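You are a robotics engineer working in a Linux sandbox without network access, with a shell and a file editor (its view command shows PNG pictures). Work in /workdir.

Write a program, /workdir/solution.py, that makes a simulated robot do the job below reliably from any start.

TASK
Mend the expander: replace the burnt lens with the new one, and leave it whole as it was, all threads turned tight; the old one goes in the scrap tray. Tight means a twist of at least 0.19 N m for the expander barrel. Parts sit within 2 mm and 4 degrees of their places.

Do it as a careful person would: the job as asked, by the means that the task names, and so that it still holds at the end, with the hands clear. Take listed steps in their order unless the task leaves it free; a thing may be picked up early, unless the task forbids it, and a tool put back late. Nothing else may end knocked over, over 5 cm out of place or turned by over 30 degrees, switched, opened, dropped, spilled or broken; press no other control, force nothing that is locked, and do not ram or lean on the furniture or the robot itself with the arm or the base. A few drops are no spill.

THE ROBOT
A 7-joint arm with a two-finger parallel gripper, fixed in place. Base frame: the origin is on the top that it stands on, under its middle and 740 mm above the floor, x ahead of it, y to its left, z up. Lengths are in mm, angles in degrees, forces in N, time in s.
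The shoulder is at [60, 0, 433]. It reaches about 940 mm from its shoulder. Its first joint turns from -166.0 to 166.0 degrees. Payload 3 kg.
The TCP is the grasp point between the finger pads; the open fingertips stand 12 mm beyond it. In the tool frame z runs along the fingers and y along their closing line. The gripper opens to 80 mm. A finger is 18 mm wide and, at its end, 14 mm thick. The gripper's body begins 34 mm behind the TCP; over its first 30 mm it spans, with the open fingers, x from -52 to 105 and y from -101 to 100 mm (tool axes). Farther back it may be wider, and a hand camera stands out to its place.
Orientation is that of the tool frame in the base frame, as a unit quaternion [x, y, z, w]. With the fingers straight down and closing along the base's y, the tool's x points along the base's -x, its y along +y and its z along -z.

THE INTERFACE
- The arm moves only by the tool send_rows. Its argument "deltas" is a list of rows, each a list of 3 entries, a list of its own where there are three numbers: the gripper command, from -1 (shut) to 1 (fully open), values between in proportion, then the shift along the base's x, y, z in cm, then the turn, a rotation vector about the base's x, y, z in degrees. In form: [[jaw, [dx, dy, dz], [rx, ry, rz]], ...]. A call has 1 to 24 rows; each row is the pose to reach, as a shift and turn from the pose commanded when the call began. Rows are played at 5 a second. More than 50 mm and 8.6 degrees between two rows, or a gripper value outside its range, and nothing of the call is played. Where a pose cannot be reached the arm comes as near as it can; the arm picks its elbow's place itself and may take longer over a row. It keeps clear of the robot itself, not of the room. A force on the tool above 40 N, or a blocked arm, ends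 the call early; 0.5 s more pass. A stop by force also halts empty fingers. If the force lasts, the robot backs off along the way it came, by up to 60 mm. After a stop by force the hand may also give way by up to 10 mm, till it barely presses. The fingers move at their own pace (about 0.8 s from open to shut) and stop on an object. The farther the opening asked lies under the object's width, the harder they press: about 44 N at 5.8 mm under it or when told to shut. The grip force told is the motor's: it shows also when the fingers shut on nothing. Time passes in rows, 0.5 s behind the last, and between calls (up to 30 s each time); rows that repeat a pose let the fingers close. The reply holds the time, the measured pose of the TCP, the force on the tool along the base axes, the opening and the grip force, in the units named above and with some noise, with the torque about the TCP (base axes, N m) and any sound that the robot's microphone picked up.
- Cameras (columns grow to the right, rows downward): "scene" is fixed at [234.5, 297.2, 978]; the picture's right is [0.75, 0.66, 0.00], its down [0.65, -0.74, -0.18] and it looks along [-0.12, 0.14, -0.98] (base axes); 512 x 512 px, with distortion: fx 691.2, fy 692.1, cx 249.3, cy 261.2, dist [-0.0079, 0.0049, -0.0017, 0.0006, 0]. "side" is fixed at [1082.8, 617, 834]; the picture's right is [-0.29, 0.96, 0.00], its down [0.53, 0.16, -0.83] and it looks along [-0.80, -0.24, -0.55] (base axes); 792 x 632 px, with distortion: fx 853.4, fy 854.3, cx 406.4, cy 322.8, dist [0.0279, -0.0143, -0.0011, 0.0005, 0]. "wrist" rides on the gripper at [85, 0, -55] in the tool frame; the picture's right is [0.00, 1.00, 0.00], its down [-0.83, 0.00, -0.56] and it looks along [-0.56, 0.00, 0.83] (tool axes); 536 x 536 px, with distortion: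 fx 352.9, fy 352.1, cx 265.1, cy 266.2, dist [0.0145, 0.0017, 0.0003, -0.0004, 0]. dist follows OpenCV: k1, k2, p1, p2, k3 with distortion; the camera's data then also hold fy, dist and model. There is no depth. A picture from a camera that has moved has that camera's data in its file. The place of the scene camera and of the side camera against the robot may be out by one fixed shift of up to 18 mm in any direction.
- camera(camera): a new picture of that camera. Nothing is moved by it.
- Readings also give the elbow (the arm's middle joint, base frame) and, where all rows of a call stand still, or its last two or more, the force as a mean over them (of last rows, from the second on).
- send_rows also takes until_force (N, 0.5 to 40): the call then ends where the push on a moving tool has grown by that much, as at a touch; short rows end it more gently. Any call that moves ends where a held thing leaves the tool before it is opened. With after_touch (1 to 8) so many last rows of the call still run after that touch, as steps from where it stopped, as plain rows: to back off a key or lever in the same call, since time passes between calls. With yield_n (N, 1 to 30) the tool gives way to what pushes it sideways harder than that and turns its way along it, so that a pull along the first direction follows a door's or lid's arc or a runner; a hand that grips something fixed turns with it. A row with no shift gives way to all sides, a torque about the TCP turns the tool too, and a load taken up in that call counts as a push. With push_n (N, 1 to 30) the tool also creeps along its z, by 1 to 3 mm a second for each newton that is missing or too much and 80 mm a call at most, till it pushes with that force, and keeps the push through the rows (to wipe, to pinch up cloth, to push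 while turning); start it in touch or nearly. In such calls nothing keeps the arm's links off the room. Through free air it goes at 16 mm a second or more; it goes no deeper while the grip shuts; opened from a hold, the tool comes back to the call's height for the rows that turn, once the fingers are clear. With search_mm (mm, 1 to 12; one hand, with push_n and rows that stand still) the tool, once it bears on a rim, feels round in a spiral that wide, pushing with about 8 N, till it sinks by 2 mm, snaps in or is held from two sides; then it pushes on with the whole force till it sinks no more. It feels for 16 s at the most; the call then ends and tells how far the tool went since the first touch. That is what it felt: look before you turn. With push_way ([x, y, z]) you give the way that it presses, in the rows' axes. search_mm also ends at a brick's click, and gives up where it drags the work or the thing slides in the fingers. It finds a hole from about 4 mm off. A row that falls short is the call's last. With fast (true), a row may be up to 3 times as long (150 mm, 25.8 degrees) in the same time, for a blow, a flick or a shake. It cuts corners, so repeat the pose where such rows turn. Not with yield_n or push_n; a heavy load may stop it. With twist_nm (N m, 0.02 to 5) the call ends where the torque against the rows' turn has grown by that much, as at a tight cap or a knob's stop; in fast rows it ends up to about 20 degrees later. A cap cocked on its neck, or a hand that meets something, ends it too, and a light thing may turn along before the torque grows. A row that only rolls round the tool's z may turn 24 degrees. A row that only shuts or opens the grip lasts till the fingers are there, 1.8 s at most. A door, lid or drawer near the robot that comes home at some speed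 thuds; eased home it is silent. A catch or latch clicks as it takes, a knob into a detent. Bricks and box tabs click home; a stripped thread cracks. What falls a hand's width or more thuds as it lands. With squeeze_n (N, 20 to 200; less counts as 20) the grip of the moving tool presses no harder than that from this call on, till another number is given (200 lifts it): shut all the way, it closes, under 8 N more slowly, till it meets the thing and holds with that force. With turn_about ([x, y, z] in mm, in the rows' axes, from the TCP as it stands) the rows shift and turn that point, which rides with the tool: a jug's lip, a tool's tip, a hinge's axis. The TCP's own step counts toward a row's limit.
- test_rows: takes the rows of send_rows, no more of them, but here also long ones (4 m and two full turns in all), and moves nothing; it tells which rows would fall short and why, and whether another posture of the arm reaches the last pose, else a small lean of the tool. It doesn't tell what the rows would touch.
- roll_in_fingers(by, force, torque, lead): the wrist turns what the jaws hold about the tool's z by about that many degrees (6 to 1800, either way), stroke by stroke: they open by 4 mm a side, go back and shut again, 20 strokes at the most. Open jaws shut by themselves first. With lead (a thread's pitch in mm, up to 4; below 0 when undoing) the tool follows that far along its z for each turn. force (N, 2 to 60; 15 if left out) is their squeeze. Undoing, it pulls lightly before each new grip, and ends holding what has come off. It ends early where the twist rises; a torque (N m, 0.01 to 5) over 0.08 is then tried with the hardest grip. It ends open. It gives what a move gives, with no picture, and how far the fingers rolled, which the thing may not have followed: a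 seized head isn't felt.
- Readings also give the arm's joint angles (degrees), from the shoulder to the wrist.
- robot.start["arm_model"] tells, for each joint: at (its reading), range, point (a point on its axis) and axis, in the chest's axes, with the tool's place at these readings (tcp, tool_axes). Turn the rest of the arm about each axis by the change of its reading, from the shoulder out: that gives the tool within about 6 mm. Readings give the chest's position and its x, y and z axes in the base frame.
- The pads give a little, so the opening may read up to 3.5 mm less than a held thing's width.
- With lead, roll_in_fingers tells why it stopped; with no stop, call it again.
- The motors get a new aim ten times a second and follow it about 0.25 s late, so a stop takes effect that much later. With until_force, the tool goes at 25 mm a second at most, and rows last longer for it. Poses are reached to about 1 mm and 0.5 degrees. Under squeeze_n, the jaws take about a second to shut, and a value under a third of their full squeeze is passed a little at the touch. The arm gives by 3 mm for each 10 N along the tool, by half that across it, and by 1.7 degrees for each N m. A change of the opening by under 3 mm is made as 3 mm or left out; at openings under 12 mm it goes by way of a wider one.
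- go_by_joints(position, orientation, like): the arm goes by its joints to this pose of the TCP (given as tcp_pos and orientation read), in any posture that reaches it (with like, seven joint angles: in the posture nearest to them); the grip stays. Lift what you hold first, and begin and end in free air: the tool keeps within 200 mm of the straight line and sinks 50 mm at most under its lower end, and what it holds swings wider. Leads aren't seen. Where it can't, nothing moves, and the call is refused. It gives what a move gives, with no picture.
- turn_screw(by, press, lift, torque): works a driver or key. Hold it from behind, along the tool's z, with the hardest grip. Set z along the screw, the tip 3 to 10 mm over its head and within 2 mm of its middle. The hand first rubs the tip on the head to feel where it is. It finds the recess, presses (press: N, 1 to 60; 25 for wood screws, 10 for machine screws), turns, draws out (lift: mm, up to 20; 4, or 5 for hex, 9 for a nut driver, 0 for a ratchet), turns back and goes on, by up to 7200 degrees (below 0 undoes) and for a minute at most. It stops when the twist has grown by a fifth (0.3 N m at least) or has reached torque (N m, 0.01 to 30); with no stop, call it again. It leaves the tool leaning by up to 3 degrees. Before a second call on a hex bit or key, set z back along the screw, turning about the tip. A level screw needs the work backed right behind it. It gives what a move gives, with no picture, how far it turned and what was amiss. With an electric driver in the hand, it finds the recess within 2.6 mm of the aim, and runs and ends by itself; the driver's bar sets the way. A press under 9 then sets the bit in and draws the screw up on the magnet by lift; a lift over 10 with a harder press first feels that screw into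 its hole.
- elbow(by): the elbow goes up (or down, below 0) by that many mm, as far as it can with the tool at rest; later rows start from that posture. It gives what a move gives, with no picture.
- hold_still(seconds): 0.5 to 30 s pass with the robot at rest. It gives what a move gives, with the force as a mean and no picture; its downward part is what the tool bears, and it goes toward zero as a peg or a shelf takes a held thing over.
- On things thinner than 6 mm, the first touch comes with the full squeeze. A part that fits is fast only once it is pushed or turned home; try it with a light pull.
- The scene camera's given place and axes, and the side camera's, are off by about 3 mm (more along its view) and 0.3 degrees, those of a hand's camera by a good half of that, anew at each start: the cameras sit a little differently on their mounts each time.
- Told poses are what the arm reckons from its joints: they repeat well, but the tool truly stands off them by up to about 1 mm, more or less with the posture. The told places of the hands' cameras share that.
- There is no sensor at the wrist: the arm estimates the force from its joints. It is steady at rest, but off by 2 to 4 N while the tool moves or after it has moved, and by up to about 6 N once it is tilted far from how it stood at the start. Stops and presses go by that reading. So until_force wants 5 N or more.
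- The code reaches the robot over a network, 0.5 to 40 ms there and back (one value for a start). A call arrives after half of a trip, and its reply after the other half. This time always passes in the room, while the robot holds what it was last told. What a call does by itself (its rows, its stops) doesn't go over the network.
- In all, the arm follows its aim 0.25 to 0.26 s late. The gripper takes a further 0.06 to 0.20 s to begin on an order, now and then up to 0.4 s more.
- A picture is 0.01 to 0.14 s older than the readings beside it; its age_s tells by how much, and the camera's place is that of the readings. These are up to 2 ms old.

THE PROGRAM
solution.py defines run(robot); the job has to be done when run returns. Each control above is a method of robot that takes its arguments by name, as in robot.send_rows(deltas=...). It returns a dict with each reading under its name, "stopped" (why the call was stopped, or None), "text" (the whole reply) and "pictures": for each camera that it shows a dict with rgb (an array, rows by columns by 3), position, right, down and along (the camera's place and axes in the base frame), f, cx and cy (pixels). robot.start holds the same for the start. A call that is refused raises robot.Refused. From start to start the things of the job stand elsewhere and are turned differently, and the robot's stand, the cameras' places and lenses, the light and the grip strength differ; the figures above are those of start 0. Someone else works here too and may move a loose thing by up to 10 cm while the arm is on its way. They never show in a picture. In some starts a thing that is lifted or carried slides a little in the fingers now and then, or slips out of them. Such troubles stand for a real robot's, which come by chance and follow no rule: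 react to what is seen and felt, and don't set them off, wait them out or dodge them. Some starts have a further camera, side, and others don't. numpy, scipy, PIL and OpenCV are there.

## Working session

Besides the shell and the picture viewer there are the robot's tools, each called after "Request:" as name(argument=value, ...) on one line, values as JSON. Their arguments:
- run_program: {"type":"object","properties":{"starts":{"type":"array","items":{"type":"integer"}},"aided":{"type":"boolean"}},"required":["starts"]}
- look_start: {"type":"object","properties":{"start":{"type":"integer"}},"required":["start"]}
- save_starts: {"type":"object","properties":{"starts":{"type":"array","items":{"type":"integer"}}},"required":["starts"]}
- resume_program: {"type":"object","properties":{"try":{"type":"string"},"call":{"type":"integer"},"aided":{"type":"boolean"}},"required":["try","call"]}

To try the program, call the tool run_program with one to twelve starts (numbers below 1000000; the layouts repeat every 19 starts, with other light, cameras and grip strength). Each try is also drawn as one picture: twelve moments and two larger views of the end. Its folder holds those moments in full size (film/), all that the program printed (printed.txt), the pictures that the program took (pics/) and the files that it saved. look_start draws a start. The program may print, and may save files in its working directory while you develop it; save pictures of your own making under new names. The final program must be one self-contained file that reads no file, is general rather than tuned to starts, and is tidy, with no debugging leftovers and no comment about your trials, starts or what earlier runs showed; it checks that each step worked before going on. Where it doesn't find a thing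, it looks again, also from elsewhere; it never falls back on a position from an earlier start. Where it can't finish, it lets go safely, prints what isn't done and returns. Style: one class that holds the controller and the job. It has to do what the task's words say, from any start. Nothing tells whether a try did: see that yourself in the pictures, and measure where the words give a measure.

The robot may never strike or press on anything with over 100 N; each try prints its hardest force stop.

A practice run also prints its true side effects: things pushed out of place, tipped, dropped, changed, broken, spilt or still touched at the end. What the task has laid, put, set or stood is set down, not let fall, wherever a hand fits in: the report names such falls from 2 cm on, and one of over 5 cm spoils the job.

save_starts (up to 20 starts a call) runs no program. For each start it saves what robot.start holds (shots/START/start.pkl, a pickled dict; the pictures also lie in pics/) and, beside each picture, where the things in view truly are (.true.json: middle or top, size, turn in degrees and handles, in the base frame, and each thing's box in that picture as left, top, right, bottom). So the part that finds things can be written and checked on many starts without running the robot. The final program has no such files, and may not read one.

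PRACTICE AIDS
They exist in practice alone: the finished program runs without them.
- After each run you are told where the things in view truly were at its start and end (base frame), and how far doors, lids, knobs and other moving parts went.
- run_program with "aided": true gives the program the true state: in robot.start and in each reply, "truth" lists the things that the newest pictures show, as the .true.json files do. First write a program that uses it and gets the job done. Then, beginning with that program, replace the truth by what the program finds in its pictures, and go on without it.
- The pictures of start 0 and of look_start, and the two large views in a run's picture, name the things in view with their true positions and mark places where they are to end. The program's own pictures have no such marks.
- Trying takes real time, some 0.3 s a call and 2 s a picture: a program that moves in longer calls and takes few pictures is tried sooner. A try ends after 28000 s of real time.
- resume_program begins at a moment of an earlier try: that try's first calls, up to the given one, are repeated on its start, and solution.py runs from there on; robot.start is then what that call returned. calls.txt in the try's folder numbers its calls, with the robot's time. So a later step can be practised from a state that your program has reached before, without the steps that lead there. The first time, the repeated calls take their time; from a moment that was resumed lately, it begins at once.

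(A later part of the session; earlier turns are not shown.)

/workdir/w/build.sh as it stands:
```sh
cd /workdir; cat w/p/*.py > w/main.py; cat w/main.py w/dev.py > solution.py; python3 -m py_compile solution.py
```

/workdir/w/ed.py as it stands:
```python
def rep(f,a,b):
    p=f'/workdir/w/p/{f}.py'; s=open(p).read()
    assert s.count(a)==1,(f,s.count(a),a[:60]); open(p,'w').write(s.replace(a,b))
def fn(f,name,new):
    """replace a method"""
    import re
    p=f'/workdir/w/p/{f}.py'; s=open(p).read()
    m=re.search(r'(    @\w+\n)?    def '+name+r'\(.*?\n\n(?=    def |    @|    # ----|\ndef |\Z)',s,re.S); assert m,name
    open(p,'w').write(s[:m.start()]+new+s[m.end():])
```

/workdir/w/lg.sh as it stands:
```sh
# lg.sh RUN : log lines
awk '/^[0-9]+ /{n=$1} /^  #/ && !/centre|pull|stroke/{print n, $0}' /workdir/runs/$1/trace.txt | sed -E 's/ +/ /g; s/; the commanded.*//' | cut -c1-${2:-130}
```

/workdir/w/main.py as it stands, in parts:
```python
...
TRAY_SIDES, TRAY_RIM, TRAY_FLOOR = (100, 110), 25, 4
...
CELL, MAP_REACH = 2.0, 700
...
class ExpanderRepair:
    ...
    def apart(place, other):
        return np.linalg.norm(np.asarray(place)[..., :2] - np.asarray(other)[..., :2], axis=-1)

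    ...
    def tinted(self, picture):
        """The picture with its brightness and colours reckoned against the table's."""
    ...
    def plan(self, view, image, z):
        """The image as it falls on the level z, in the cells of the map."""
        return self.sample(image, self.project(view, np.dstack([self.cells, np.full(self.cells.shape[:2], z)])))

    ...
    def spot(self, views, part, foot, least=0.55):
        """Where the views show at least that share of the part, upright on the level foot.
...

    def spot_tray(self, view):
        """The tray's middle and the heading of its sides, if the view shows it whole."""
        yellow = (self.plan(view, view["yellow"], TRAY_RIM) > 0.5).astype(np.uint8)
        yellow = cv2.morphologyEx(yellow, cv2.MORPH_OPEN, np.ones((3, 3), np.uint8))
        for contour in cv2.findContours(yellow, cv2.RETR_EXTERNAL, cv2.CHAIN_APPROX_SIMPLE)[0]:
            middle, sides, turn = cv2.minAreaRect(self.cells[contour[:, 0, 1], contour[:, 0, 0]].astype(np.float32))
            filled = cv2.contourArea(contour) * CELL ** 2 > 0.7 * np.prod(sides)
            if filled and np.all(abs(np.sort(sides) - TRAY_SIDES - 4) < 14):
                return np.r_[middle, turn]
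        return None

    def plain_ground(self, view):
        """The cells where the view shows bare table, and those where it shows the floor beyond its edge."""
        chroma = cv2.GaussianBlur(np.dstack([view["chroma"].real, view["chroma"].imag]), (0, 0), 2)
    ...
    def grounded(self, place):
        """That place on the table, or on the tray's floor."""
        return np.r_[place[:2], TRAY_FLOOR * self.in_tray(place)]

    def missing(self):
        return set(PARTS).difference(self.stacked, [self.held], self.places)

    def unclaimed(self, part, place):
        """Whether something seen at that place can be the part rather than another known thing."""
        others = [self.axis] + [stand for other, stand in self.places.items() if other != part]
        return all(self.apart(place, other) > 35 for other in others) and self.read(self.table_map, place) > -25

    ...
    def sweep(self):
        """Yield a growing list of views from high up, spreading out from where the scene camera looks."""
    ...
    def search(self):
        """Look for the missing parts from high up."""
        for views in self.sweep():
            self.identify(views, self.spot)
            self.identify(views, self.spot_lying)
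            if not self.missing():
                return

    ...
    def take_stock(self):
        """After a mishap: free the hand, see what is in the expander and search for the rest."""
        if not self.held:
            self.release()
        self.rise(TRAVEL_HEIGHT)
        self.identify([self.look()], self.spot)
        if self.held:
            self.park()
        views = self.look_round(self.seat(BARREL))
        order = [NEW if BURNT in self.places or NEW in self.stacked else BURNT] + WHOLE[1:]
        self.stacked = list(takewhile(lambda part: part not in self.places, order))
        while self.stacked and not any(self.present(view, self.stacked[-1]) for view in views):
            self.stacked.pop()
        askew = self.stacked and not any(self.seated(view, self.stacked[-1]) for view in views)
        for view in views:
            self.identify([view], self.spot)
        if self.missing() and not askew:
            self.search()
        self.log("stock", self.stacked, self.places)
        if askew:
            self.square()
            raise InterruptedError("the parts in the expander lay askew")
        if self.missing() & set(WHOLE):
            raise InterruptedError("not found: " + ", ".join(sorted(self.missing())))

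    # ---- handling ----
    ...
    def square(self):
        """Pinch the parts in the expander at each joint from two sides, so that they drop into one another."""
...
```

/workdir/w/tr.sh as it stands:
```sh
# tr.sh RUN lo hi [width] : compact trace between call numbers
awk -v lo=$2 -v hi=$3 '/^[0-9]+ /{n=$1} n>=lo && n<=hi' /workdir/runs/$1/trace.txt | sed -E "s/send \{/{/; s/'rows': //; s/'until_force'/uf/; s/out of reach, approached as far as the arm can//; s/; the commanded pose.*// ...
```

```bash
cd /workdir/w && timeout 500 python3 park.py | cut -c1-150
```

```text
0 0 C 167 /t79 128*/t106 144*/t117 112*/t117 [(16, 84), (15, 20), (17, 17), (18, 14), (15, 83), (6, 8)]
1 0 C 127 /t123 127*/t113 195*/t122 115*/t90 [(16, 24), (16, 33), (15, 68), (12, 53), (31, 156), (6, -2)]
2 0 C 180 /t92 127*/t170 108 /t113 206*/t112 [(-2, 121), (17, 12), (13, 41), (5, 67), (45, 123), (6, 4)]
3 0 C 175*/t152 246*/t102 204 /t62 286*/t72 [(21, 180), (31, 20), (16, 123), (27, 14), (37, 58), (6, 76)]
4 0 C 128 /t118 127*/t148 126*/t169 188*/t142 [(3, -24), (16, 40), (14, 70), (9, 116), (31, 141), (6, -4)]
5 0 C 127*/t169 202*/t122 253*/t85 243*/t99 [(4, 12), (26, 16), (17, 17), (23, 26), (31, 78), (6, 26)]
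6 0 C 208*/t92 164 /t82 110*/t100 310*/t63 [(14, 16), (17, 35), (11, 18), (15, 64), (39, 71), (6, 13)]
7 0 C 210*/t106 205*/t80 118*/t92 233*/t94 [(15, 59), (17, 14), (16, 38), (19, 27), (37, 16), (6, 62)]
8 0 C 107*/t89 239*/t92 312*/t63 205 /t52 [(16, 95), (21, 163), (27, 17), (23, 28), (18, 18), (5, 11)]
9 0 C 167 /t78 235*/t80 229*/t89 297*/t66 [(15, 27), (23, 16), (20, 18), (14, 49), (15, 77), (6, 4)]
10 0 C 155 /t94 182*/t106 240*/t106 112*/t97 [(16, 78), (10, 13), (16, 17), (15, 89), (36, 57), (5, 6)]
11 0 C 127 /t118 161*/t100 216*/t80 275*/t78 [(12, 8), (26, 16), (14, 119), (14, 134), (31, 151), (6, 34)]
12 0 F 127 /t146 137 /t118 126 /t122 200 /t78 [(15, 6), (27, 68), (18, 21), (18, 131), (36, 106), (6, -4)]
13 0 C 128 /t122 221*/t92 188*/t118 234*/t94 [(17, 42), (28, 16), (17, 16), (18, 54), (31, 116), (6, 6)]
14 0 C 127 /t128 126*/t166 169*/t96 169*/t134 [(17, 30), (31, 41), (17, 125), (11, 149), (31, 144), (6, 33)]
15 0 C 125 /t120 111 /t175 262*/t84 208*/t63 [(17, 60), (15, 110), (28, 16), (13, 106), (31, 74), (6, 53)]
16 0 C 127 /t122 183*/t100 184*/t103 215*/t122 [(11, 113), (16, 44), (16, 14), (18, 127), (31, 155), (6, 4)]
17 0 C 127 /t122 122*/t101 142*/t171 203*/t102 [(6, 13), (17, 65), (16, 82), (15, 50), (31, 178), (6, 16)]
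18 0 C 126 /t176 126*/t110 195 /t66 253*/t84 [(24, 88), (42, 29), (16, 154), (18, 56), (31, 100), (6, 20)]
```

View /workdir/w/a.png

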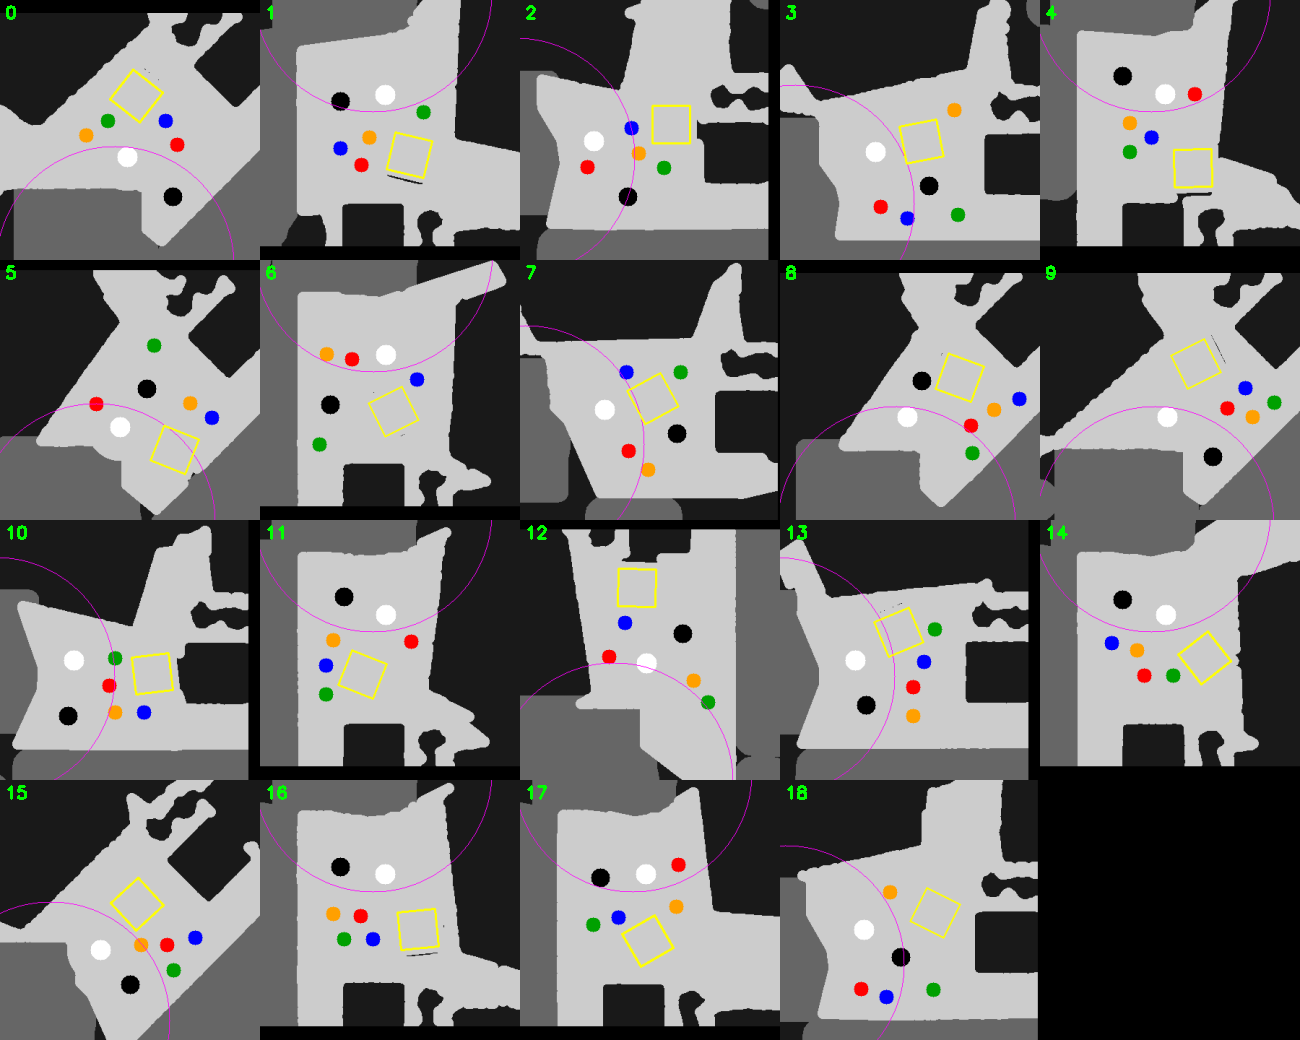

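```bash
cd /workdir/w && python3 - <<'E'
from ed import *
fn('2see','spot_tray','''    def spot_tray(self, view):
        """The tray's middle and the heading of its sides, if the view shows it whole and from well above."""
        yellow = (self.plan(view, view["yellow"], TRAY_RIM) > 0.5).astype(np.uint8)
        yellow = cv2.morphologyEx(yellow, cv2.MORPH_OPEN, np.ones((3, 3), np.uint8))
        for contour in cv2.findContours(yellow, cv2.RETR_EXTERNAL, cv2.CHAIN_APPROX_SIMPLE)[0]:
            middle, sides, turn = cv2.minAreaRect(self.cells[contour[:, 0, 1], contour[:, 0, 0]].astype(np.float32))
            filled = cv2.contourArea(contour) * CELL ** 2 > 0.7 * np.prod(sides)
            steep = view["position"][2] - TRAY_RIM > 0.75 * self.apart(view["position"], middle)
            if filled and steep and np.all(abs(np.sort(sides) - TRAY_SIDES - 4) < 14):
                return np.r_[middle, turn]
        return None

''')
fn('6find','look','''    def track(self, views):
        """Note where the views show the loose things now."""
        self.seen, self.moved = set(), False
        for tray in map(self.spot_tray, views):
            if tray is not None and self.apart(tray, self.tray) < 150:
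                self.moved, self.tray = self.apart(tray, self.tray) > 12, tray
        for part, known in self.places.items():
            found = [place for _, place in self.spot(views, part, known[2], 0.5)
                     if self.apart(place, known) < 125 and self.unclaimed(part, place)]
            if found:
                place = min(found, key=lambda place: self.apart(place, known))
                moved = self.apart(place, known) > 12
                self.places[part] = self.grounded(place) if moved else place
                self.seen.add(part)
                self.moved |= moved

    def look(self):
        view = self.tinted(self.robot.camera(camera="wrist")["pictures"]["wrist"])
        self.track([view])
        return view

''')
rep('6find','''        """Look for the missing parts from high up."""
        for views in self.sweep():
''','''        """Look over the table from high up, till no part is missing."""
        for views in self.sweep():
            self.track(views)
''')
rep('6find','''        if self.missing() and not askew:
            self.search()
        self.log("stock", self.stacked, self.places)
        if askew:
            self.square()
            raise InterruptedError("the parts in the expander lay askew")
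''','''        if askew:
            self.square()
            raise InterruptedError("the parts in the expander lay askew")
        self.search()
        self.log("stock", self.stacked, self.places)
''')
E
cd .. && sh w/build.sh; grep -n "def take_stock" -A28 w/main.py
```

```text
736:    def take_stock(self):
737-        """After a mishap: free the hand, see what is in the expander and search for the rest."""
738-        if not self.held:
739-            self.release()
740-        self.rise(TRAVEL_HEIGHT)
741-        self.identify([self.look()], self.spot)
742-        if self.held:
743-            self.park()
744-        views = self.look_round(self.seat(BARREL))
745-        order = [NEW if BURNT in self.places or NEW in self.stacked else BURNT] + WHOLE[1:]
746-        self.stacked = list(takewhile(lambda part: part not in self.places, order))
747-        while self.stacked and not any(self.present(view, self.stacked[-1]) for view in views):
748-            self.stacked.pop()
749-        askew = self.stacked and not any(self.seated(view, self.stacked[-1]) for view in views)
750-        for view in views:
751-            self.identify([view], self.spot)
752-        if askew:
753-            self.square()
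754-            raise InterruptedError("the parts in the expander lay askew")
755-        self.search()
756-        self.log("stock", self.stacked, self.places)
757-        if self.missing() & set(WHOLE):
758-            raise InterruptedError("not found: " + ", ".join(sorted(self.missing())))
759-
760-    # ---- handling ----
761-
762-    def grip(self, part):
763-        """Shut the fingers. Returns whether they have the part between them."""
764-        self.set_jaws(0, squeeze_n=SQUEEZE)
```

Request:
run_program(starts=[212,213,214,215,216,217,218,219,220,221,222,223])

```text
start 212: the program ran to its end; ended at 543 s after 357 calls; force stops 0; side effects: none; picture: runs/075_start212/film.png
truly, at the start (base frame, mm): new lens middle [297.0, -6.0, 9.0], turned 123.0 degrees; output lens middle [280.0, 147.0, 83.0], turned 0.0 degrees; pressure ring middle [280.0, 147.0, 95.0], turned 0.0 degrees; expander barrel middle [280.0, 147.0, 69.0], turned 0.0 degrees; exp scrap top [411.0, 175.0, 4.0], turned -78.0 degrees; scrap tray middle [411.0, 175.0, 13.0], turned -78.0 degrees; guard roof middle [670.0, 112.0, 16.0], turned 0.0 degrees; slotted post middle [635.0, 257.0, 55.0], turned -2.0 degrees
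truly, at the end (base frame, mm): new lens middle [280.0, 147.0, 46.0], turned 123.0 degrees; output lens middle [280.0, 147.0, 83.0], turned 125.0 degrees; pressure ring middle [280.0, 147.0, 95.0], turned -13.0 degrees; expander barrel middle [280.0, 147.0, 69.0], turned -49.0 degrees; burnt lens middle [413.0, 174.0, 13.0], turned -63.0 degrees; exp scrap top [411.0, 175.0, 4.0], turned -78.0 degrees; expander leaflet middle [303.0, 429.0, 133.0], turned 12.0 degrees; scrap tray middle [411.0, 175.0, 13.0], turned -78.0 degrees; slotted post middle [635.0, 257.0, 55.0], turned -2.0 degrees
The expander is mended.

start 213: the program ran to its end; ended at 911 s after 543 calls; force stops 0; side effects: none; picture: runs/075_start213/film.png
truly, at the start (base frame, mm): new lens middle [180.0, -280.0, 9.0], turned 153.0 degrees; output lens middle [97.0, -280.0, 83.0], turned -90.0 degrees; pressure ring middle [97.0, -280.0, 95.0], turned -90.0 degrees; expander barrel middle [97.0, -280.0, 69.0], turned -90.0 degrees; exp scrap top [175.0, -489.0, 4.0], turned -88.0 degrees; scrap tray middle [175.0, -489.0, 13.0], turned -88.0 degrees; expander leaflet middle [364.0, -250.0, 133.0], turned -95.0 degrees; slotted post middle [207.0, -635.0, 55.0], turned -92.0 degrees
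truly, at the end (base frame, mm): new lens middle [97.0, -280.0, 46.0], turned 153.0 degrees; output lens middle [98.0, -280.0, 83.0], turned 131.0 degrees; pressure ring middle [98.0, -280.0, 95.0], turned -96.0 degrees; expander barrel middle [97.0, -280.0, 69.0], turned -55.0 degrees; burnt lens middle [173.0, -490.0, 13.0], turned -144.0 degrees; exp scrap top [175.0, -489.0, 4.0], turned -88.0 degrees; scrap tray middle [175.0, -489.0, 13.0], turned -88.0 degrees; expander leaflet middle [364.0, -250.0, 133.0], turned -95.0 degrees; slotted post middle [207.0, -635.0, 55.0], turned -92.0 degrees
  ! 224 send 147 row 7: the held thing left the tool; the comm []
Taking stock: the spacer has slipped out of the fingers.
Taking stock: the spacer lay on its side.
  ! 339 send 28 row 9: the arm was blocked (forearm on someth ['the forearm leant on something, up to 41 N']
  ! 340 send 28  ['the forearm leant on something, up to 5 N']
Taking stock: the spacer could not be gripped to turn it over.
The expander is mended.

start 214: the program ran to its end; ended at 624 s after 422 calls; force stops 0; side effects: none; picture: runs/075_start214/film.png
truly, at the start (base frame, mm): new lens middle [64.0, 331.0, 9.0], turned -2.0 degrees; output lens middle [129.0, 267.0, 83.0], turned 45.0 degrees; pressure ring middle [129.0, 267.0, 95.0], turned 45.0 degrees; expander barrel middle [129.0, 267.0, 69.0], turned 45.0 degrees; exp scrap top [282.0, 204.0, 4.0], turned -112.0 degrees; scrap tray middle [282.0, 204.0, 13.0], turned -112.0 degrees; guard roof middle [430.0, 518.0, 16.0], turned 45.0 degrees; slotted post middle [303.0, 595.0, 55.0], turned 43.0 degrees; knurled nut middle [605.0, 551.0, 15.0], turned 45.0 degrees; beam dump middle [366.0, 659.0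, 18.0], turned 45.0 degrees
truly, at the end (base frame, mm): new lens middle [129.0, 266.0, 46.0], turned 118.0 degrees; output lens middle [129.0, 266.0, 83.0], turned 12.0 degrees; pressure ring middle [129.0, 266.0, 95.0], turned 15.0 degrees; expander barrel middle [129.0, 267.0, 69.0], turned 18.0 degrees; burnt lens middle [282.0, 207.0, 13.0], turned 66.0 degrees; exp scrap top [282.0, 204.0, 4.0], turned -112.0 degrees; expander leaflet middle [-78.0, 444.0, 133.0], turned 54.0 degrees; slotted post middle [303.0, 595.0, 55.0], turned 43.0 degrees; scrap tray middle [282.0, 204.0, 13.0], turned -112.0 degrees
The expander is mended.

start 215: the program ran to its end; ended at 561 s after 358 calls; force stops 0; side effects: none; picture: runs/075_start215/film.png
truly, at the start (base frame, mm): new lens middle [4.0, -293.0, 9.0], turned 114.0 degrees; output lens middle [97.0, -280.0, 83.0], turned -90.0 degrees; pressure ring middle [97.0, -280.0, 95.0], turned -90.0 degrees; expander barrel middle [97.0, -280.0, 69.0], turned -90.0 degrees; exp scrap top [118.0, -437.0, 4.0], turned 117.0 degrees; expander leaflet middle [384.0, -355.0, 133.0], turned -93.0 degrees; slotted post middle [207.0, -635.0, 55.0], turned -92.0 degrees; scrap tray middle [118.0, -437.0, 13.0], turned 117.0 degrees
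truly, at the end (base frame, mm): new lens middle [97.0, -280.0, 46.0], turned 112.0 degrees; output lens middle [97.0, -280.0, 83.0], turned 177.0 degrees; pressure ring middle [97.0, -280.0, 95.0], turned -72.0 degrees; expander barrel middle [97.0, -280.0, 69.0], turned -136.0 degrees; burnt lens middle [119.0, -439.0, 13.0], turned -126.0 degrees; exp scrap top [118.0, -437.0, 4.0], turned 117.0 degrees; scrap tray middle [118.0, -437.0, 13.0], turned 117.0 degrees; expander leaflet middle [384.0, -355.0, 133.0], turned -93.0 degrees; slotted post middle [207.0, -635.0, 55.0], turned -92.0 degrees
The expander is mended.

start 216: the program ran to its end; ended at 532 s after 343 calls; force stops 0; side effects: none; picture: runs/075_start216/film.png
truly, at the start (base frame, mm): new lens middle [347.0, -17.0, 9.0], turned 150.0 degrees; output lens middle [280.0, 97.0, 83.0], turned 0.0 degrees; pressure ring middle [280.0, 97.0, 95.0], turned 0.0 degrees; expander barrel middle [280.0, 97.0, 69.0], turned 0.0 degrees; exp scrap top [419.0, 124.0, 4.0], turned 118.0 degrees; scrap tray middle [419.0, 124.0, 13.0], turned 118.0 degrees; guard roof middle [670.0, 62.0, 16.0], turned 0.0 degrees
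truly, at the end (base frame, mm): new lens middle [280.0, 97.0, 46.0], turned 150.0 degrees; output lens middle [280.0, 96.0, 83.0], turned -71.0 degrees; pressure ring middle [280.0, 96.0, 95.0], turned 0.0 degrees; expander barrel middle [280.0, 97.0, 69.0], turned -58.0 degrees; burnt lens middle [418.0, 123.0, 13.0], turned -129.0 degrees; exp scrap top [419.0, 124.0, 4.0], turned 118.0 degrees; scrap tray middle [419.0, 124.0, 13.0], turned 118.0 degrees; expander leaflet middle [304.0, 388.0, 133.0], turned 1.0 degrees; slotted post middle [635.0, 207.0, 55.0], turned -2.0 degrees
The expander is mended.

start 217: the program ran to its end; ended at 559 s after 365 calls; force stops 0; side effects: none; picture: runs/075_start217/film.png
truly, at the start (base frame, mm): new lens middle [270.0, 280.0, 9.0], turned 39.0 degrees; output lens middle [94.0, 302.0, 83.0], turned 45.0 degrees; pressure ring middle [94.0, 302.0, 95.0], turned 45.0 degrees; expander barrel middle [94.0, 302.0, 69.0], turned 45.0 degrees; exp scrap top [240.0, 414.0, 4.0], turned 160.0 degrees; expander leaflet middle [-78.0, 431.0, 133.0], turned 55.0 degrees
truly, at the end (base frame, mm): new lens middle [94.0, 302.0, 46.0], turned 111.0 degrees; output lens middle [94.0, 302.0, 83.0], turned -96.0 degrees; pressure ring middle [93.0, 302.0, 95.0], turned 46.0 degrees; expander barrel middle [94.0, 302.0, 69.0], turned -11.0 degrees; burnt lens middle [242.0, 416.0, 13.0], turned -24.0 degrees; exp scrap top [240.0, 414.0, 4.0], turned 160.0 degrees; expander leaflet middle [-78.0, 431.0, 133.0], turned 55.0 degrees; scrap tray middle [240.0, 414.0, 13.0], turned 160.0 degrees
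The expander is mended.

start 218: the program ran to its end; ended at 742 s after 458 calls; force stops 0; side effects: none; picture: runs/075_start218/film.png
truly, at the start (base frame, mm): new lens middle [261.0, 327.0, 9.0], turned 105.0 degrees; output lens middle [94.0, 302.0, 83.0], turned 45.0 degrees; pressure ring middle [94.0, 302.0, 95.0], turned 45.0 degrees; expander barrel middle [94.0, 302.0, 69.0], turned 45.0 degrees; exp scrap top [178.0, 454.0, 4.0], turned 27.0 degrees; scrap tray middle [178.0, 454.0, 13.0], turned 27.0 degrees; slotted post middle [267.0, 631.0, 55.0], turned 43.0 degrees; expander leaflet middle [-140.0, 460.0, 133.0], turned 42.0 degrees; guard roof middle [394.0, 553.0, 16.0], turned 45.0 degrees; beam dump middle [331.0, 694.0, 18.0], turned 45.0 degrees
truly, at the end (base frame, mm): new lens middle [94.0, 302.0, 46.0], turned -168.0 degrees; output lens middle [93.0, 303.0, 83.0], turned 159.0 degrees; pressure ring middle [93.0, 302.0, 95.0], turned 94.0 degrees; expander barrel middle [94.0, 302.0, 69.0], turned -46.0 degrees; burnt lens middle [179.0, 455.0, 13.0], turned 34.0 degrees; exp scrap top [178.0, 454.0, 4.0], turned 27.0 degrees; expander leaflet middle [-140.0, 460.0, 133.0], turned 42.0 degrees; scrap tray middle [178.0, 454.0, 13.0], turned 27.0 degrees
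Taking stock: the new lens could not be taken where it was.
The expander is mended.

start 219: the program ran to its end; ended at 553 s after 363 calls; force stops 0; side effects: none; picture: runs/075_start219/film.png
truly, at the start (base frame, mm): new lens middle [378.0, -21.0, 9.0], turned 133.0 degrees; output lens middle [280.0, 47.0, 83.0], turned 0.0 degrees; pressure ring middle [280.0, 47.0, 95.0], turned 0.0 degrees; expander barrel middle [280.0, 47.0, 69.0], turned 0.0 degrees; exp scrap top [496.0, 13.0, 4.0], turned -84.0 degrees; scrap tray middle [496.0, 13.0, 13.0], turned -84.0 degrees
truly, at the end (base frame, mm): new lens middle [280.0, 47.0, 46.0], turned 134.0 degrees; output lens middle [279.0, 47.0, 83.0], turned -143.0 degrees; pressure ring middle [279.0, 47.0, 95.0], turned -27.0 degrees; expander barrel middle [280.0, 47.0, 69.0], turned 0.0 degrees; burnt lens middle [498.0, 13.0, 13.0], turned -51.0 degrees; exp scrap top [496.0, 13.0, 4.0], turned -84.0 degrees; scrap tray middle [496.0, 13.0, 13.0], turned -84.0 degrees; slotted post middle [635.0, 157.0, 55.0], turned -2.0 degrees; expander leaflet middle [258.0, 286.0, 133.0], turned -13.0 degrees
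The expander is mended.

start 220: the program ran to its end; ended at 560 s after 366 calls; force stops 0; side effects: none; picture: runs/075_start220/film.png
truly, at the start (base frame, mm): new lens middle [168.0, -356.0, 9.0], turned -170.0 degrees; output lens middle [97.0, -280.0, 83.0], turned -90.0 degrees; pressure ring middle [97.0, -280.0, 95.0], turned -90.0 degrees; expander barrel middle [97.0, -280.0, 69.0], turned -90.0 degrees; exp scrap top [30.0, -448.0, 4.0], turned -21.0 degrees; scrap tray middle [30.0, -448.0, 13.0], turned -21.0 degrees; slotted post middle [207.0, -635.0, 55.0], turned -92.0 degrees; guard roof middle [62.0, -670.0, 16.0], turned -90.0 degrees; beam dump middle [207.0, -725.0, 18.0], turned -90.0 degrees
truly, at the end (base frame, mm): new lens middle [97.0, -280.0, 46.0], turned -156.0 degrees; output lens middle [96.0, -280.0, 83.0], turned -165.0 degrees; pressure ring middle [97.0, -280.0, 95.0], turned -165.0 degrees; expander barrel middle [97.0, -280.0, 69.0], turned -105.0 degrees; burnt lens middle [31.0, -447.0, 13.0], turned -9.0 degrees; exp scrap top [30.0, -448.0, 4.0], turned -21.0 degrees; expander leaflet middle [337.0, -291.0, 133.0], turned -97.0 degrees; scrap tray middle [30.0, -448.0, 13.0], turned -21.0 degrees; slotted post middle [207.0, -635.0, 55.0], turned -92.0 degrees
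The expander is mended.

start 221: the program ran to its end; ended at 487 s after 313 calls; force stops 0; side effects: none; picture: runs/075_start221/film.png
truly, at the start (base frame, mm): new lens middle [49.0, 348.0, 9.0], turned -9.0 degrees; output lens middle [153.0, 330.0, 83.0], turned 90.0 degrees; pressure ring middle [153.0, 330.0, 95.0], turned 90.0 degrees; expander barrel middle [153.0, 330.0, 69.0], turned 90.0 degrees; exp scrap top [129.0, 543.0, 4.0], turned 88.0 degrees
truly, at the end (base frame, mm): new lens middle [153.0, 331.0, 46.0], turned -1.0 degrees; output lens middle [153.0, 330.0, 83.0], turned 139.0 degrees; pressure ring middle [154.0, 330.0, 95.0], turned -18.0 degrees; expander barrel middle [153.0, 330.0, 69.0], turned -173.0 degrees; burnt lens middle [128.0, 545.0, 13.0], turned 99.0 degrees; exp scrap top [129.0, 543.0, 4.0], turned 88.0 degrees; scrap tray middle [129.0, 543.0, 13.0], turned 88.0 degrees; expander leaflet middle [-131.0, 447.0, 133.0], turned 99.0 degrees
The expander is mended.

start 222: the program ran to its end; ended at 567 s after 366 calls; force stops 1, the hardest at 40 N; side effects: none; picture: runs/075_start222/film.png
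truly, at the start (base frame, mm): new lens middle [441.0, -29.0, 9.0], turned 178.0 degrees; output lens middle [280.0, 47.0, 83.0], turned 0.0 degrees; pressure ring middle [280.0, 47.0, 95.0], turned 0.0 degrees; expander barrel middle [280.0, 47.0, 69.0], turned 0.0 degrees; exp scrap top [401.0, 124.0, 4.0], turned -67.0 degrees; expander leaflet middle [409.0, 341.0, 133.0], turned 6.0 degrees; scrap tray middle [401.0, 124.0, 13.0], turned -67.0 degrees
truly, at the end (base frame, mm): new lens middle [281.0, 47.0, 46.0], turned -176.0 degrees; output lens middle [280.0, 46.0, 83.0], turned -72.0 degrees; pressure ring middle [280.0, 47.0, 95.0], turned -70.0 degrees; expander barrel middle [280.0, 47.0, 69.0], turned -4.0 degrees; burnt lens middle [396.0, 126.0, 13.0], turned -149.0 degrees; exp scrap top [401.0, 124.0, 4.0], turned -67.0 degrees; scrap tray middle [401.0, 124.0, 13.0], turned -67.0 degrees; expander leaflet middle [409.0, 341.0, 133.0], turned 6.0 degrees; slotted post middle [635.0, 157.0, 55.0], turned -2.0 degrees
  ! 296 send 92 row 10: the force on the tool passed its limi []
The expander is mended.

start 223: the program ran to its end; ended at 558 s after 359 calls; force stops 0; side effects: none; picture: runs/075_start223/film.png
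truly, at the start (base frame, mm): new lens middle [38.0, -449.0, 9.0], turned 152.0 degrees; output lens middle [97.0, -280.0, 83.0], turned -90.0 degrees; pressure ring middle [97.0, -280.0, 95.0], turned -90.0 degrees; expander barrel middle [97.0, -280.0, 69.0], turned -90.0 degrees; exp scrap top [206.0, -402.0, 4.0], turned -53.0 degrees; slotted post middle [207.0, -635.0, 55.0], turned -92.0 degrees; guard roof middle [62.0, -670.0, 16.0], turned -90.0 degrees; scrap tray middle [206.0, -402.0, 13.0], turned -53.0 degrees; beam dump middle [207.0, -725.0, 18.0], turned -90.0 degrees; knurled nut middle [-38.0, -817.0, 15.0], turned -90.0 degrees; expander leaflet middle [403.0, -389.0, 133.0], turned -88.0 degrees
truly, at the end (base frame, mm): new lens middle [97.0, -280.0, 46.0], turned 151.0 degrees; output lens middle [97.0, -280.0, 83.0], turned -137.0 degrees; pressure ring middle [97.0, -280.0, 95.0], turned -99.0 degrees; expander barrel middle [97.0, -280.0, 69.0], turned -55.0 degrees; burnt lens middle [204.0, -401.0, 13.0], turned 162.0 degrees; exp scrap top [206.0, -402.0, 4.0], turned -53.0 degrees; scrap tray middle [206.0, -402.0, 13.0], turned -53.0 degrees; expander leaflet middle [403.0, -389.0, 133.0], turned -88.0 degrees; slotted post middle [207.0, -635.0, 55.0], turned -92.0 degrees
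The expander is mended.
```

```bash
cd /workdir && cp -r w/p w/p_v5; sh w/lg.sh 075_start213 170 | sed -n '/has slipped/,$p' | head -32; sh w/tr.sh 075_start213 331 346 210
```

```text
224 # MISHAP the spacer has slipped out of the fingers
235 # seated new lens [-0.07 -0.16] 0.92
235 # identified spacer [ -55.06 -297.53 0. ] spot
244 # stock ['new lens'] {'barrel': array([ -20.24, -229.16, 0. ]), 'pressure ring': array([ 20.14, -378.61, 0. ]), 'output lens': array([ 89.62, -400.63, 0. ]), 'burnt l
256 # examined spacer [ -49.95 -295.74 4.93] 0.34
256 # lying [ -44.41 -294.77 0. ] 0.83 207.4
256 # rocking place (array([ -80. , -469.98, 0. ]), np.float64(-166.58733855692742)) 20.39
256 # rooms [-3.6 -3.6]
269 # rested [ 0.3 -0.12 0. ]
276 # rested [-0.17 0.16 3.4 ]
280 # identified spacer [ -88.46 -471.05 0. ] spot
281 # MISHAP the spacer lay on its side
294 # seated new lens [-0.48 0.25] 0.93
303 # stock ['new lens'] {'barrel': array([ -19.88, -229.08, 0. ]), 'pressure ring': array([ 19.91, -379.05, 0. ]), 'output lens': array([ 89.2 , -400.95, 0. ]), 'burnt l
313 # examined spacer [ -84.34 -470.42 -5.6 ] 0.62
320 # felt 31.7
323 # rocking place (array([ -80. , -469.98, 0. ]), np.float64(-166.58733855692742)) 20.39
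333 # rested [ 0.07 -0.5 -1. ]
339 # rested [ 0.87 -3.4 7. ]
345 # identified spacer [ -48.46 -460.88 0. ] spot
346 # MISHAP the spacer could not be gripped to turn it over
360 # seated new lens [-0.62 0.26] 0.94
369 # stock ['new lens'] {'barrel': array([ -20.73, -228.98, 0. ]), 'pressure ring': array([ 18.55, -380.45, 0. ]), 'output lens': array([ 88.67, -401.01, 0. ]), 'burnt l
379 # examined spacer [ -48.68 -461.12 -0.93] 0.68
386 # felt 0.0
395 # inspect spacer [ -48.69 -461.42 -0.93] [0.14 1.43 0. ] 0.86
406 # hold spacer 0.25 [ 0.15 0. -26.13]
408 # lowered spacer [ 97.31 -279.62 50. ] -0.53
411 # seated spacer [-1.23 -0.52] 0.92
420 # inspect output lens [ 90.54 -402.02 0. ] [-1.09 1.49 0. ] 0.83
431 # hold output lens -0.5 [ -0.28 -0. -18. ]
433 # lowered output lens [ 97.31 -279.62 74. ] 0.2
331 go_b {} R698 t546.2 p[-77.3,-469.2,139.8] yaw -166.2 tilt 0.2 F[0.2,0.3,-1.7] w41.1 40.6 q[-105,24,0,137,0,17,-120]  
332 {uf: 8,(23,-1.0,[-0.3,-0.2,-113.8])} R707 t551.3 p[-78.3,-469.6,25.8] yaw -166.8 tilt 0.1 F[-0.9,0.1,-0.3] w41.1 40.2 q[-106,43,0,130,0,6,-120]  
333 {uf: 6,(12,-1.0,[0.7,0.2,-14.3])} R712 t554.6 p[-77.5,-469.9,14.0] yaw -166.7 tilt 0.3 F[0.4,0.1,-1.2] w41.1 40.0 q[-105,45,0,129,0,5,-119] stopped in row 12: FORCE
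  # rested [ 0.07 -0.5  -1.  ]
334 {(2,np.float64(0.33),[0.0,0.0,0.0])} R713 t555.7 p[-77.4,-469.9,13.9] yaw -166.7 tilt 0.3 F[0.3,0.1,-1.8] w53.0 0.0 q[-105,45,0,129,0,5,-119]  
335 {uf: 15,(5,np.float64(0.33),[-0.2,0.5,3.1],[7.9,-34.3,0.0])} R714 t557.2 p[-77.1,-468.9,16.8] yaw -166.6 tilt 35.1 F[-0.1,-1.1,1.4] w53.0 0.2 q[-139,54,24,114,8,40,-141]  
336 {'squeeze_n': 40,(2,-1.0,[0.0,0.0,0.0])} R716 t558.9 p[-77.3,-468.9,16.8] yaw -166.7 tilt 35.1 F[-0.9,-0.7,1.7] w41.1 39.9 q[-139,54,24,114,8,40,-141]  
337 {(1,-1.0,[0.0,0.0,15.2])} R717 t559.6 p[-77.2,-468.6,32.1] yaw -166.6 tilt 35.1 F[0.2,-0.1,0.3] w41.1 40.2 q[-140,51,24,115,8,40,-141]  
338 {(12,-1.0,[0.0,0.0,0.0],[-20.6,86.7,-0.1])} R723 t562.5 p[-77.2,-468.7,32.2] yaw -166.8 tilt 53.8 F[2.2,1.3,-2.8] w41.1 40.0 q[-27,81,-47,132,15,1,-79]  
339 {uf: 6,(13,-1.0,[-0.4,-0.7,-14.7])} R727 t564.7 p[-76.7,-472.8,28.0] yaw -166.8 tilt 54.1 F[1.7,2.2,-2.5] w41.1 39.9 q[-27,82,-47,131,15,1,-78] stopped in row 9: the arm was blocked (forearm on something ou
  # rested [ 0.87 -3.4   7.  ]
340 {(2,np.float64(0.33),[0.0,0.0,0.0])} R729 t565.9 p[-76.7,-472.9,28.0] yaw -166.8 tilt 54.1 F[1.9,2.1,-2.0] w53.0 0.0 q[-27,82,-47,131,15,1,-78]  ['the forearm leant on something,up to 5 N']
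341 {uf: 15,(12,np.float64(0.33),[-5.7,2.3,-7.0],[20.9,-86.6,0.6])} R731 t568.8 p[-82.9,-470.3,21.2] yaw -166.0 tilt 34.8 F[-0.3,0.1,1.7] w53.0 0.0 q[-142,54,26,113,3,40,-138]  
342 {'squeeze_n': 40,(2,-1.0,[0.0,0.0,0.0])} R732 t570.3 p[-83.1,-470.1,21.2] yaw -166.3 tilt 34.8 F[0.0,0.4,0.4] w0.0 28.6 q[-143,54,26,114,3,40,-138]  
343 {(6,-1.0,[0.0,0.0,118.8])} R734 t572.0 p[-82.0,-469.9,139.3] yaw -166.4 tilt 34.7 F[0.2,-1.0,1.2] w0.0 28.4 q[-145,36,30,121,10,49,-138]  
344 {(5,-1.0,[0.0,0.0,0.0],[-8.1,33.7,-0.2])} R735 t573.6 p[-82.5,-469.8,139.4] yaw -166.7 tilt 0.3 F[0.8,-0.7,0.1] w0.0 28.3 q[-119,25,10,137,-13,18,-110]  
345 camera []
  # identified spacer [ -48.46 -460.88    0.  ] spot
346 {(10,-1.0,[0.0,0.0,190.6])} R742 t578.7 p[-82.1,-470.0,330.3] yaw -166.7 tilt 0.3 F[0.4,0.4,-0.1] w0.0 28.8 q[-121,-1,14,136,0,45,-120]  
  # MISHAP the spacer could not be gripped to turn it over
```

```bash
cd /workdir && sh w/lg.sh 075_start218 150 | sed -n '12,36p'; sh w/tr.sh 075_start222 292 299 230
```

```text
153 # lowered spacer [379.8 349.81 0. ] -0.3
164 # inspect burnt lens [ 93.65 301.24 37. ] [-0.42 -0.76 0. ] 1.0
175 # hold burnt lens -1.5 [ 0.42 0. -18.1 ]
177 # lowered burnt lens [177.58 453.88 4. ] -0.1
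186 # inspect new lens [260.47 325.48 0. ] [0. 0. 0.] 0.0
197 # inspect new lens [212.09 250.62 0. ] [-0.29 -0.04 0. ] 0.92
204 # inspect new lens [212.27 250.56 0. ] [-0.41 -0.3 0. ] 0.93
211 # inspect new lens [212.17 250.47 0. ] [-0.27 0.1 0. ] 0.96
212 # MISHAP the new lens could not be taken where it was
214 # identified new lens [212.33 250.42 0. ] spot
232 # stock [] {'barrel': array([219.96, 186.8 , 0. ]), 'pressure ring': array([329.39, 298.6 , 0. ]), 'output lens': array([278.53, 398.01, 0. ]), 's
241 # inspect barrel [220.44 188.94 0. ] [-0.53 -0.08 0. ] 0.83
252 # hold barrel 0.75 [ -0.31 0. -58.2 ]
254 # lowered barrel [-10.2 329.81 0. ] 0.0
268 # examined new lens [212.06 250.38 -0.55] 0.98
275 # felt 0.0
284 # inspect new lens [212.23 250.24 -0.55] [-0.73 0.07 0. ] 1.0
291 # hold new lens -0.25 [ -0.14 0. -18.25]
293 # lowered new lens [ 93.65 301.24 37. ] -0.25
296 # seated new lens [-0.54 -0.97] 0.99
305 # inspect spacer [379.76 349.23 0. ] [-0.09 -0.38 0. ] 0.85
316 # hold spacer 0.0 [ 0.22 -0. -25.7 ]
318 # lowered spacer [ 93.65 301.24 50. ] 0.2
321 # seated spacer [ 0.39 -1.01] 0.96
330 # inspect output lens [281.87 398.54 0. ] [-2.08 0.14 0. ] 0.79
292 camera []
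  # hold barrel -0.75 [  0.07   0.   -57.7 ]
293 {uf: 8,(3,-1.0,[0.3,-0.1,-14.5])} R603 t445.1 p[279.9,47.1,165.7] yaw -31.5 tilt 0.2 F[0.1,-0.8,-0.5] w53.6 44.5 q[44,12,-44,159,-141,-14,-6]  
294 {uf: 6,(13,-1.0,[0.2,-0.3,-14.5])} R606 t448.2 p[280.6,46.6,150.8] yaw -31.0 tilt 0.2 F[1.7,-1.0,-0.5] w53.6 44.2 q[32,14,-34,159,-134,-11,-15]  
  # lowered barrel [280.12  46.76  97.  ] -3.9
295 {uf: 8,(10,-1.0,[-0.5,0.2,-48.1])} R610 t450.8 p[280.5,46.4,102.3] yaw -31.0 tilt 0.2 F[0.1,0.7,-0.4] w53.6 44.0 q[-4,22,0,157,-135,0,-18]  
296 {uf: 6,(12,-1.0,[-0.4,0.4,-14.1])} R614 t453.3 p[279.9,46.9,92.2] yaw -31.4 tilt 0.2 F[-2.3,1.3,2.1] w53.6 43.7 q[-7,24,3,156,-136,2,-16] stopped in row 10: the force on the tool passed its limit at 40 N (the readings are from
  # lowered barrel [280.12  46.76  34.  ] 0.5
297 {(2,np.float64(0.64),[0.0,0.0,0.0])} R615 t454.9 p[280.0,46.9,92.2] yaw -31.4 tilt 0.2 F[0.7,-0.1,1.7] w65.5 0.1 q[-7,24,3,156,-136,2,-16]  
298 {(2,np.float64(0.64),[0.1,-0.1,48.8])} R615 t456.0 p[279.8,47.1,141.0] yaw -31.4 tilt 0.6 F[-0.7,-0.4,1.0] w65.5 0.1 q[30,15,-33,161,-124,-9,-26]  
299 camera []
```

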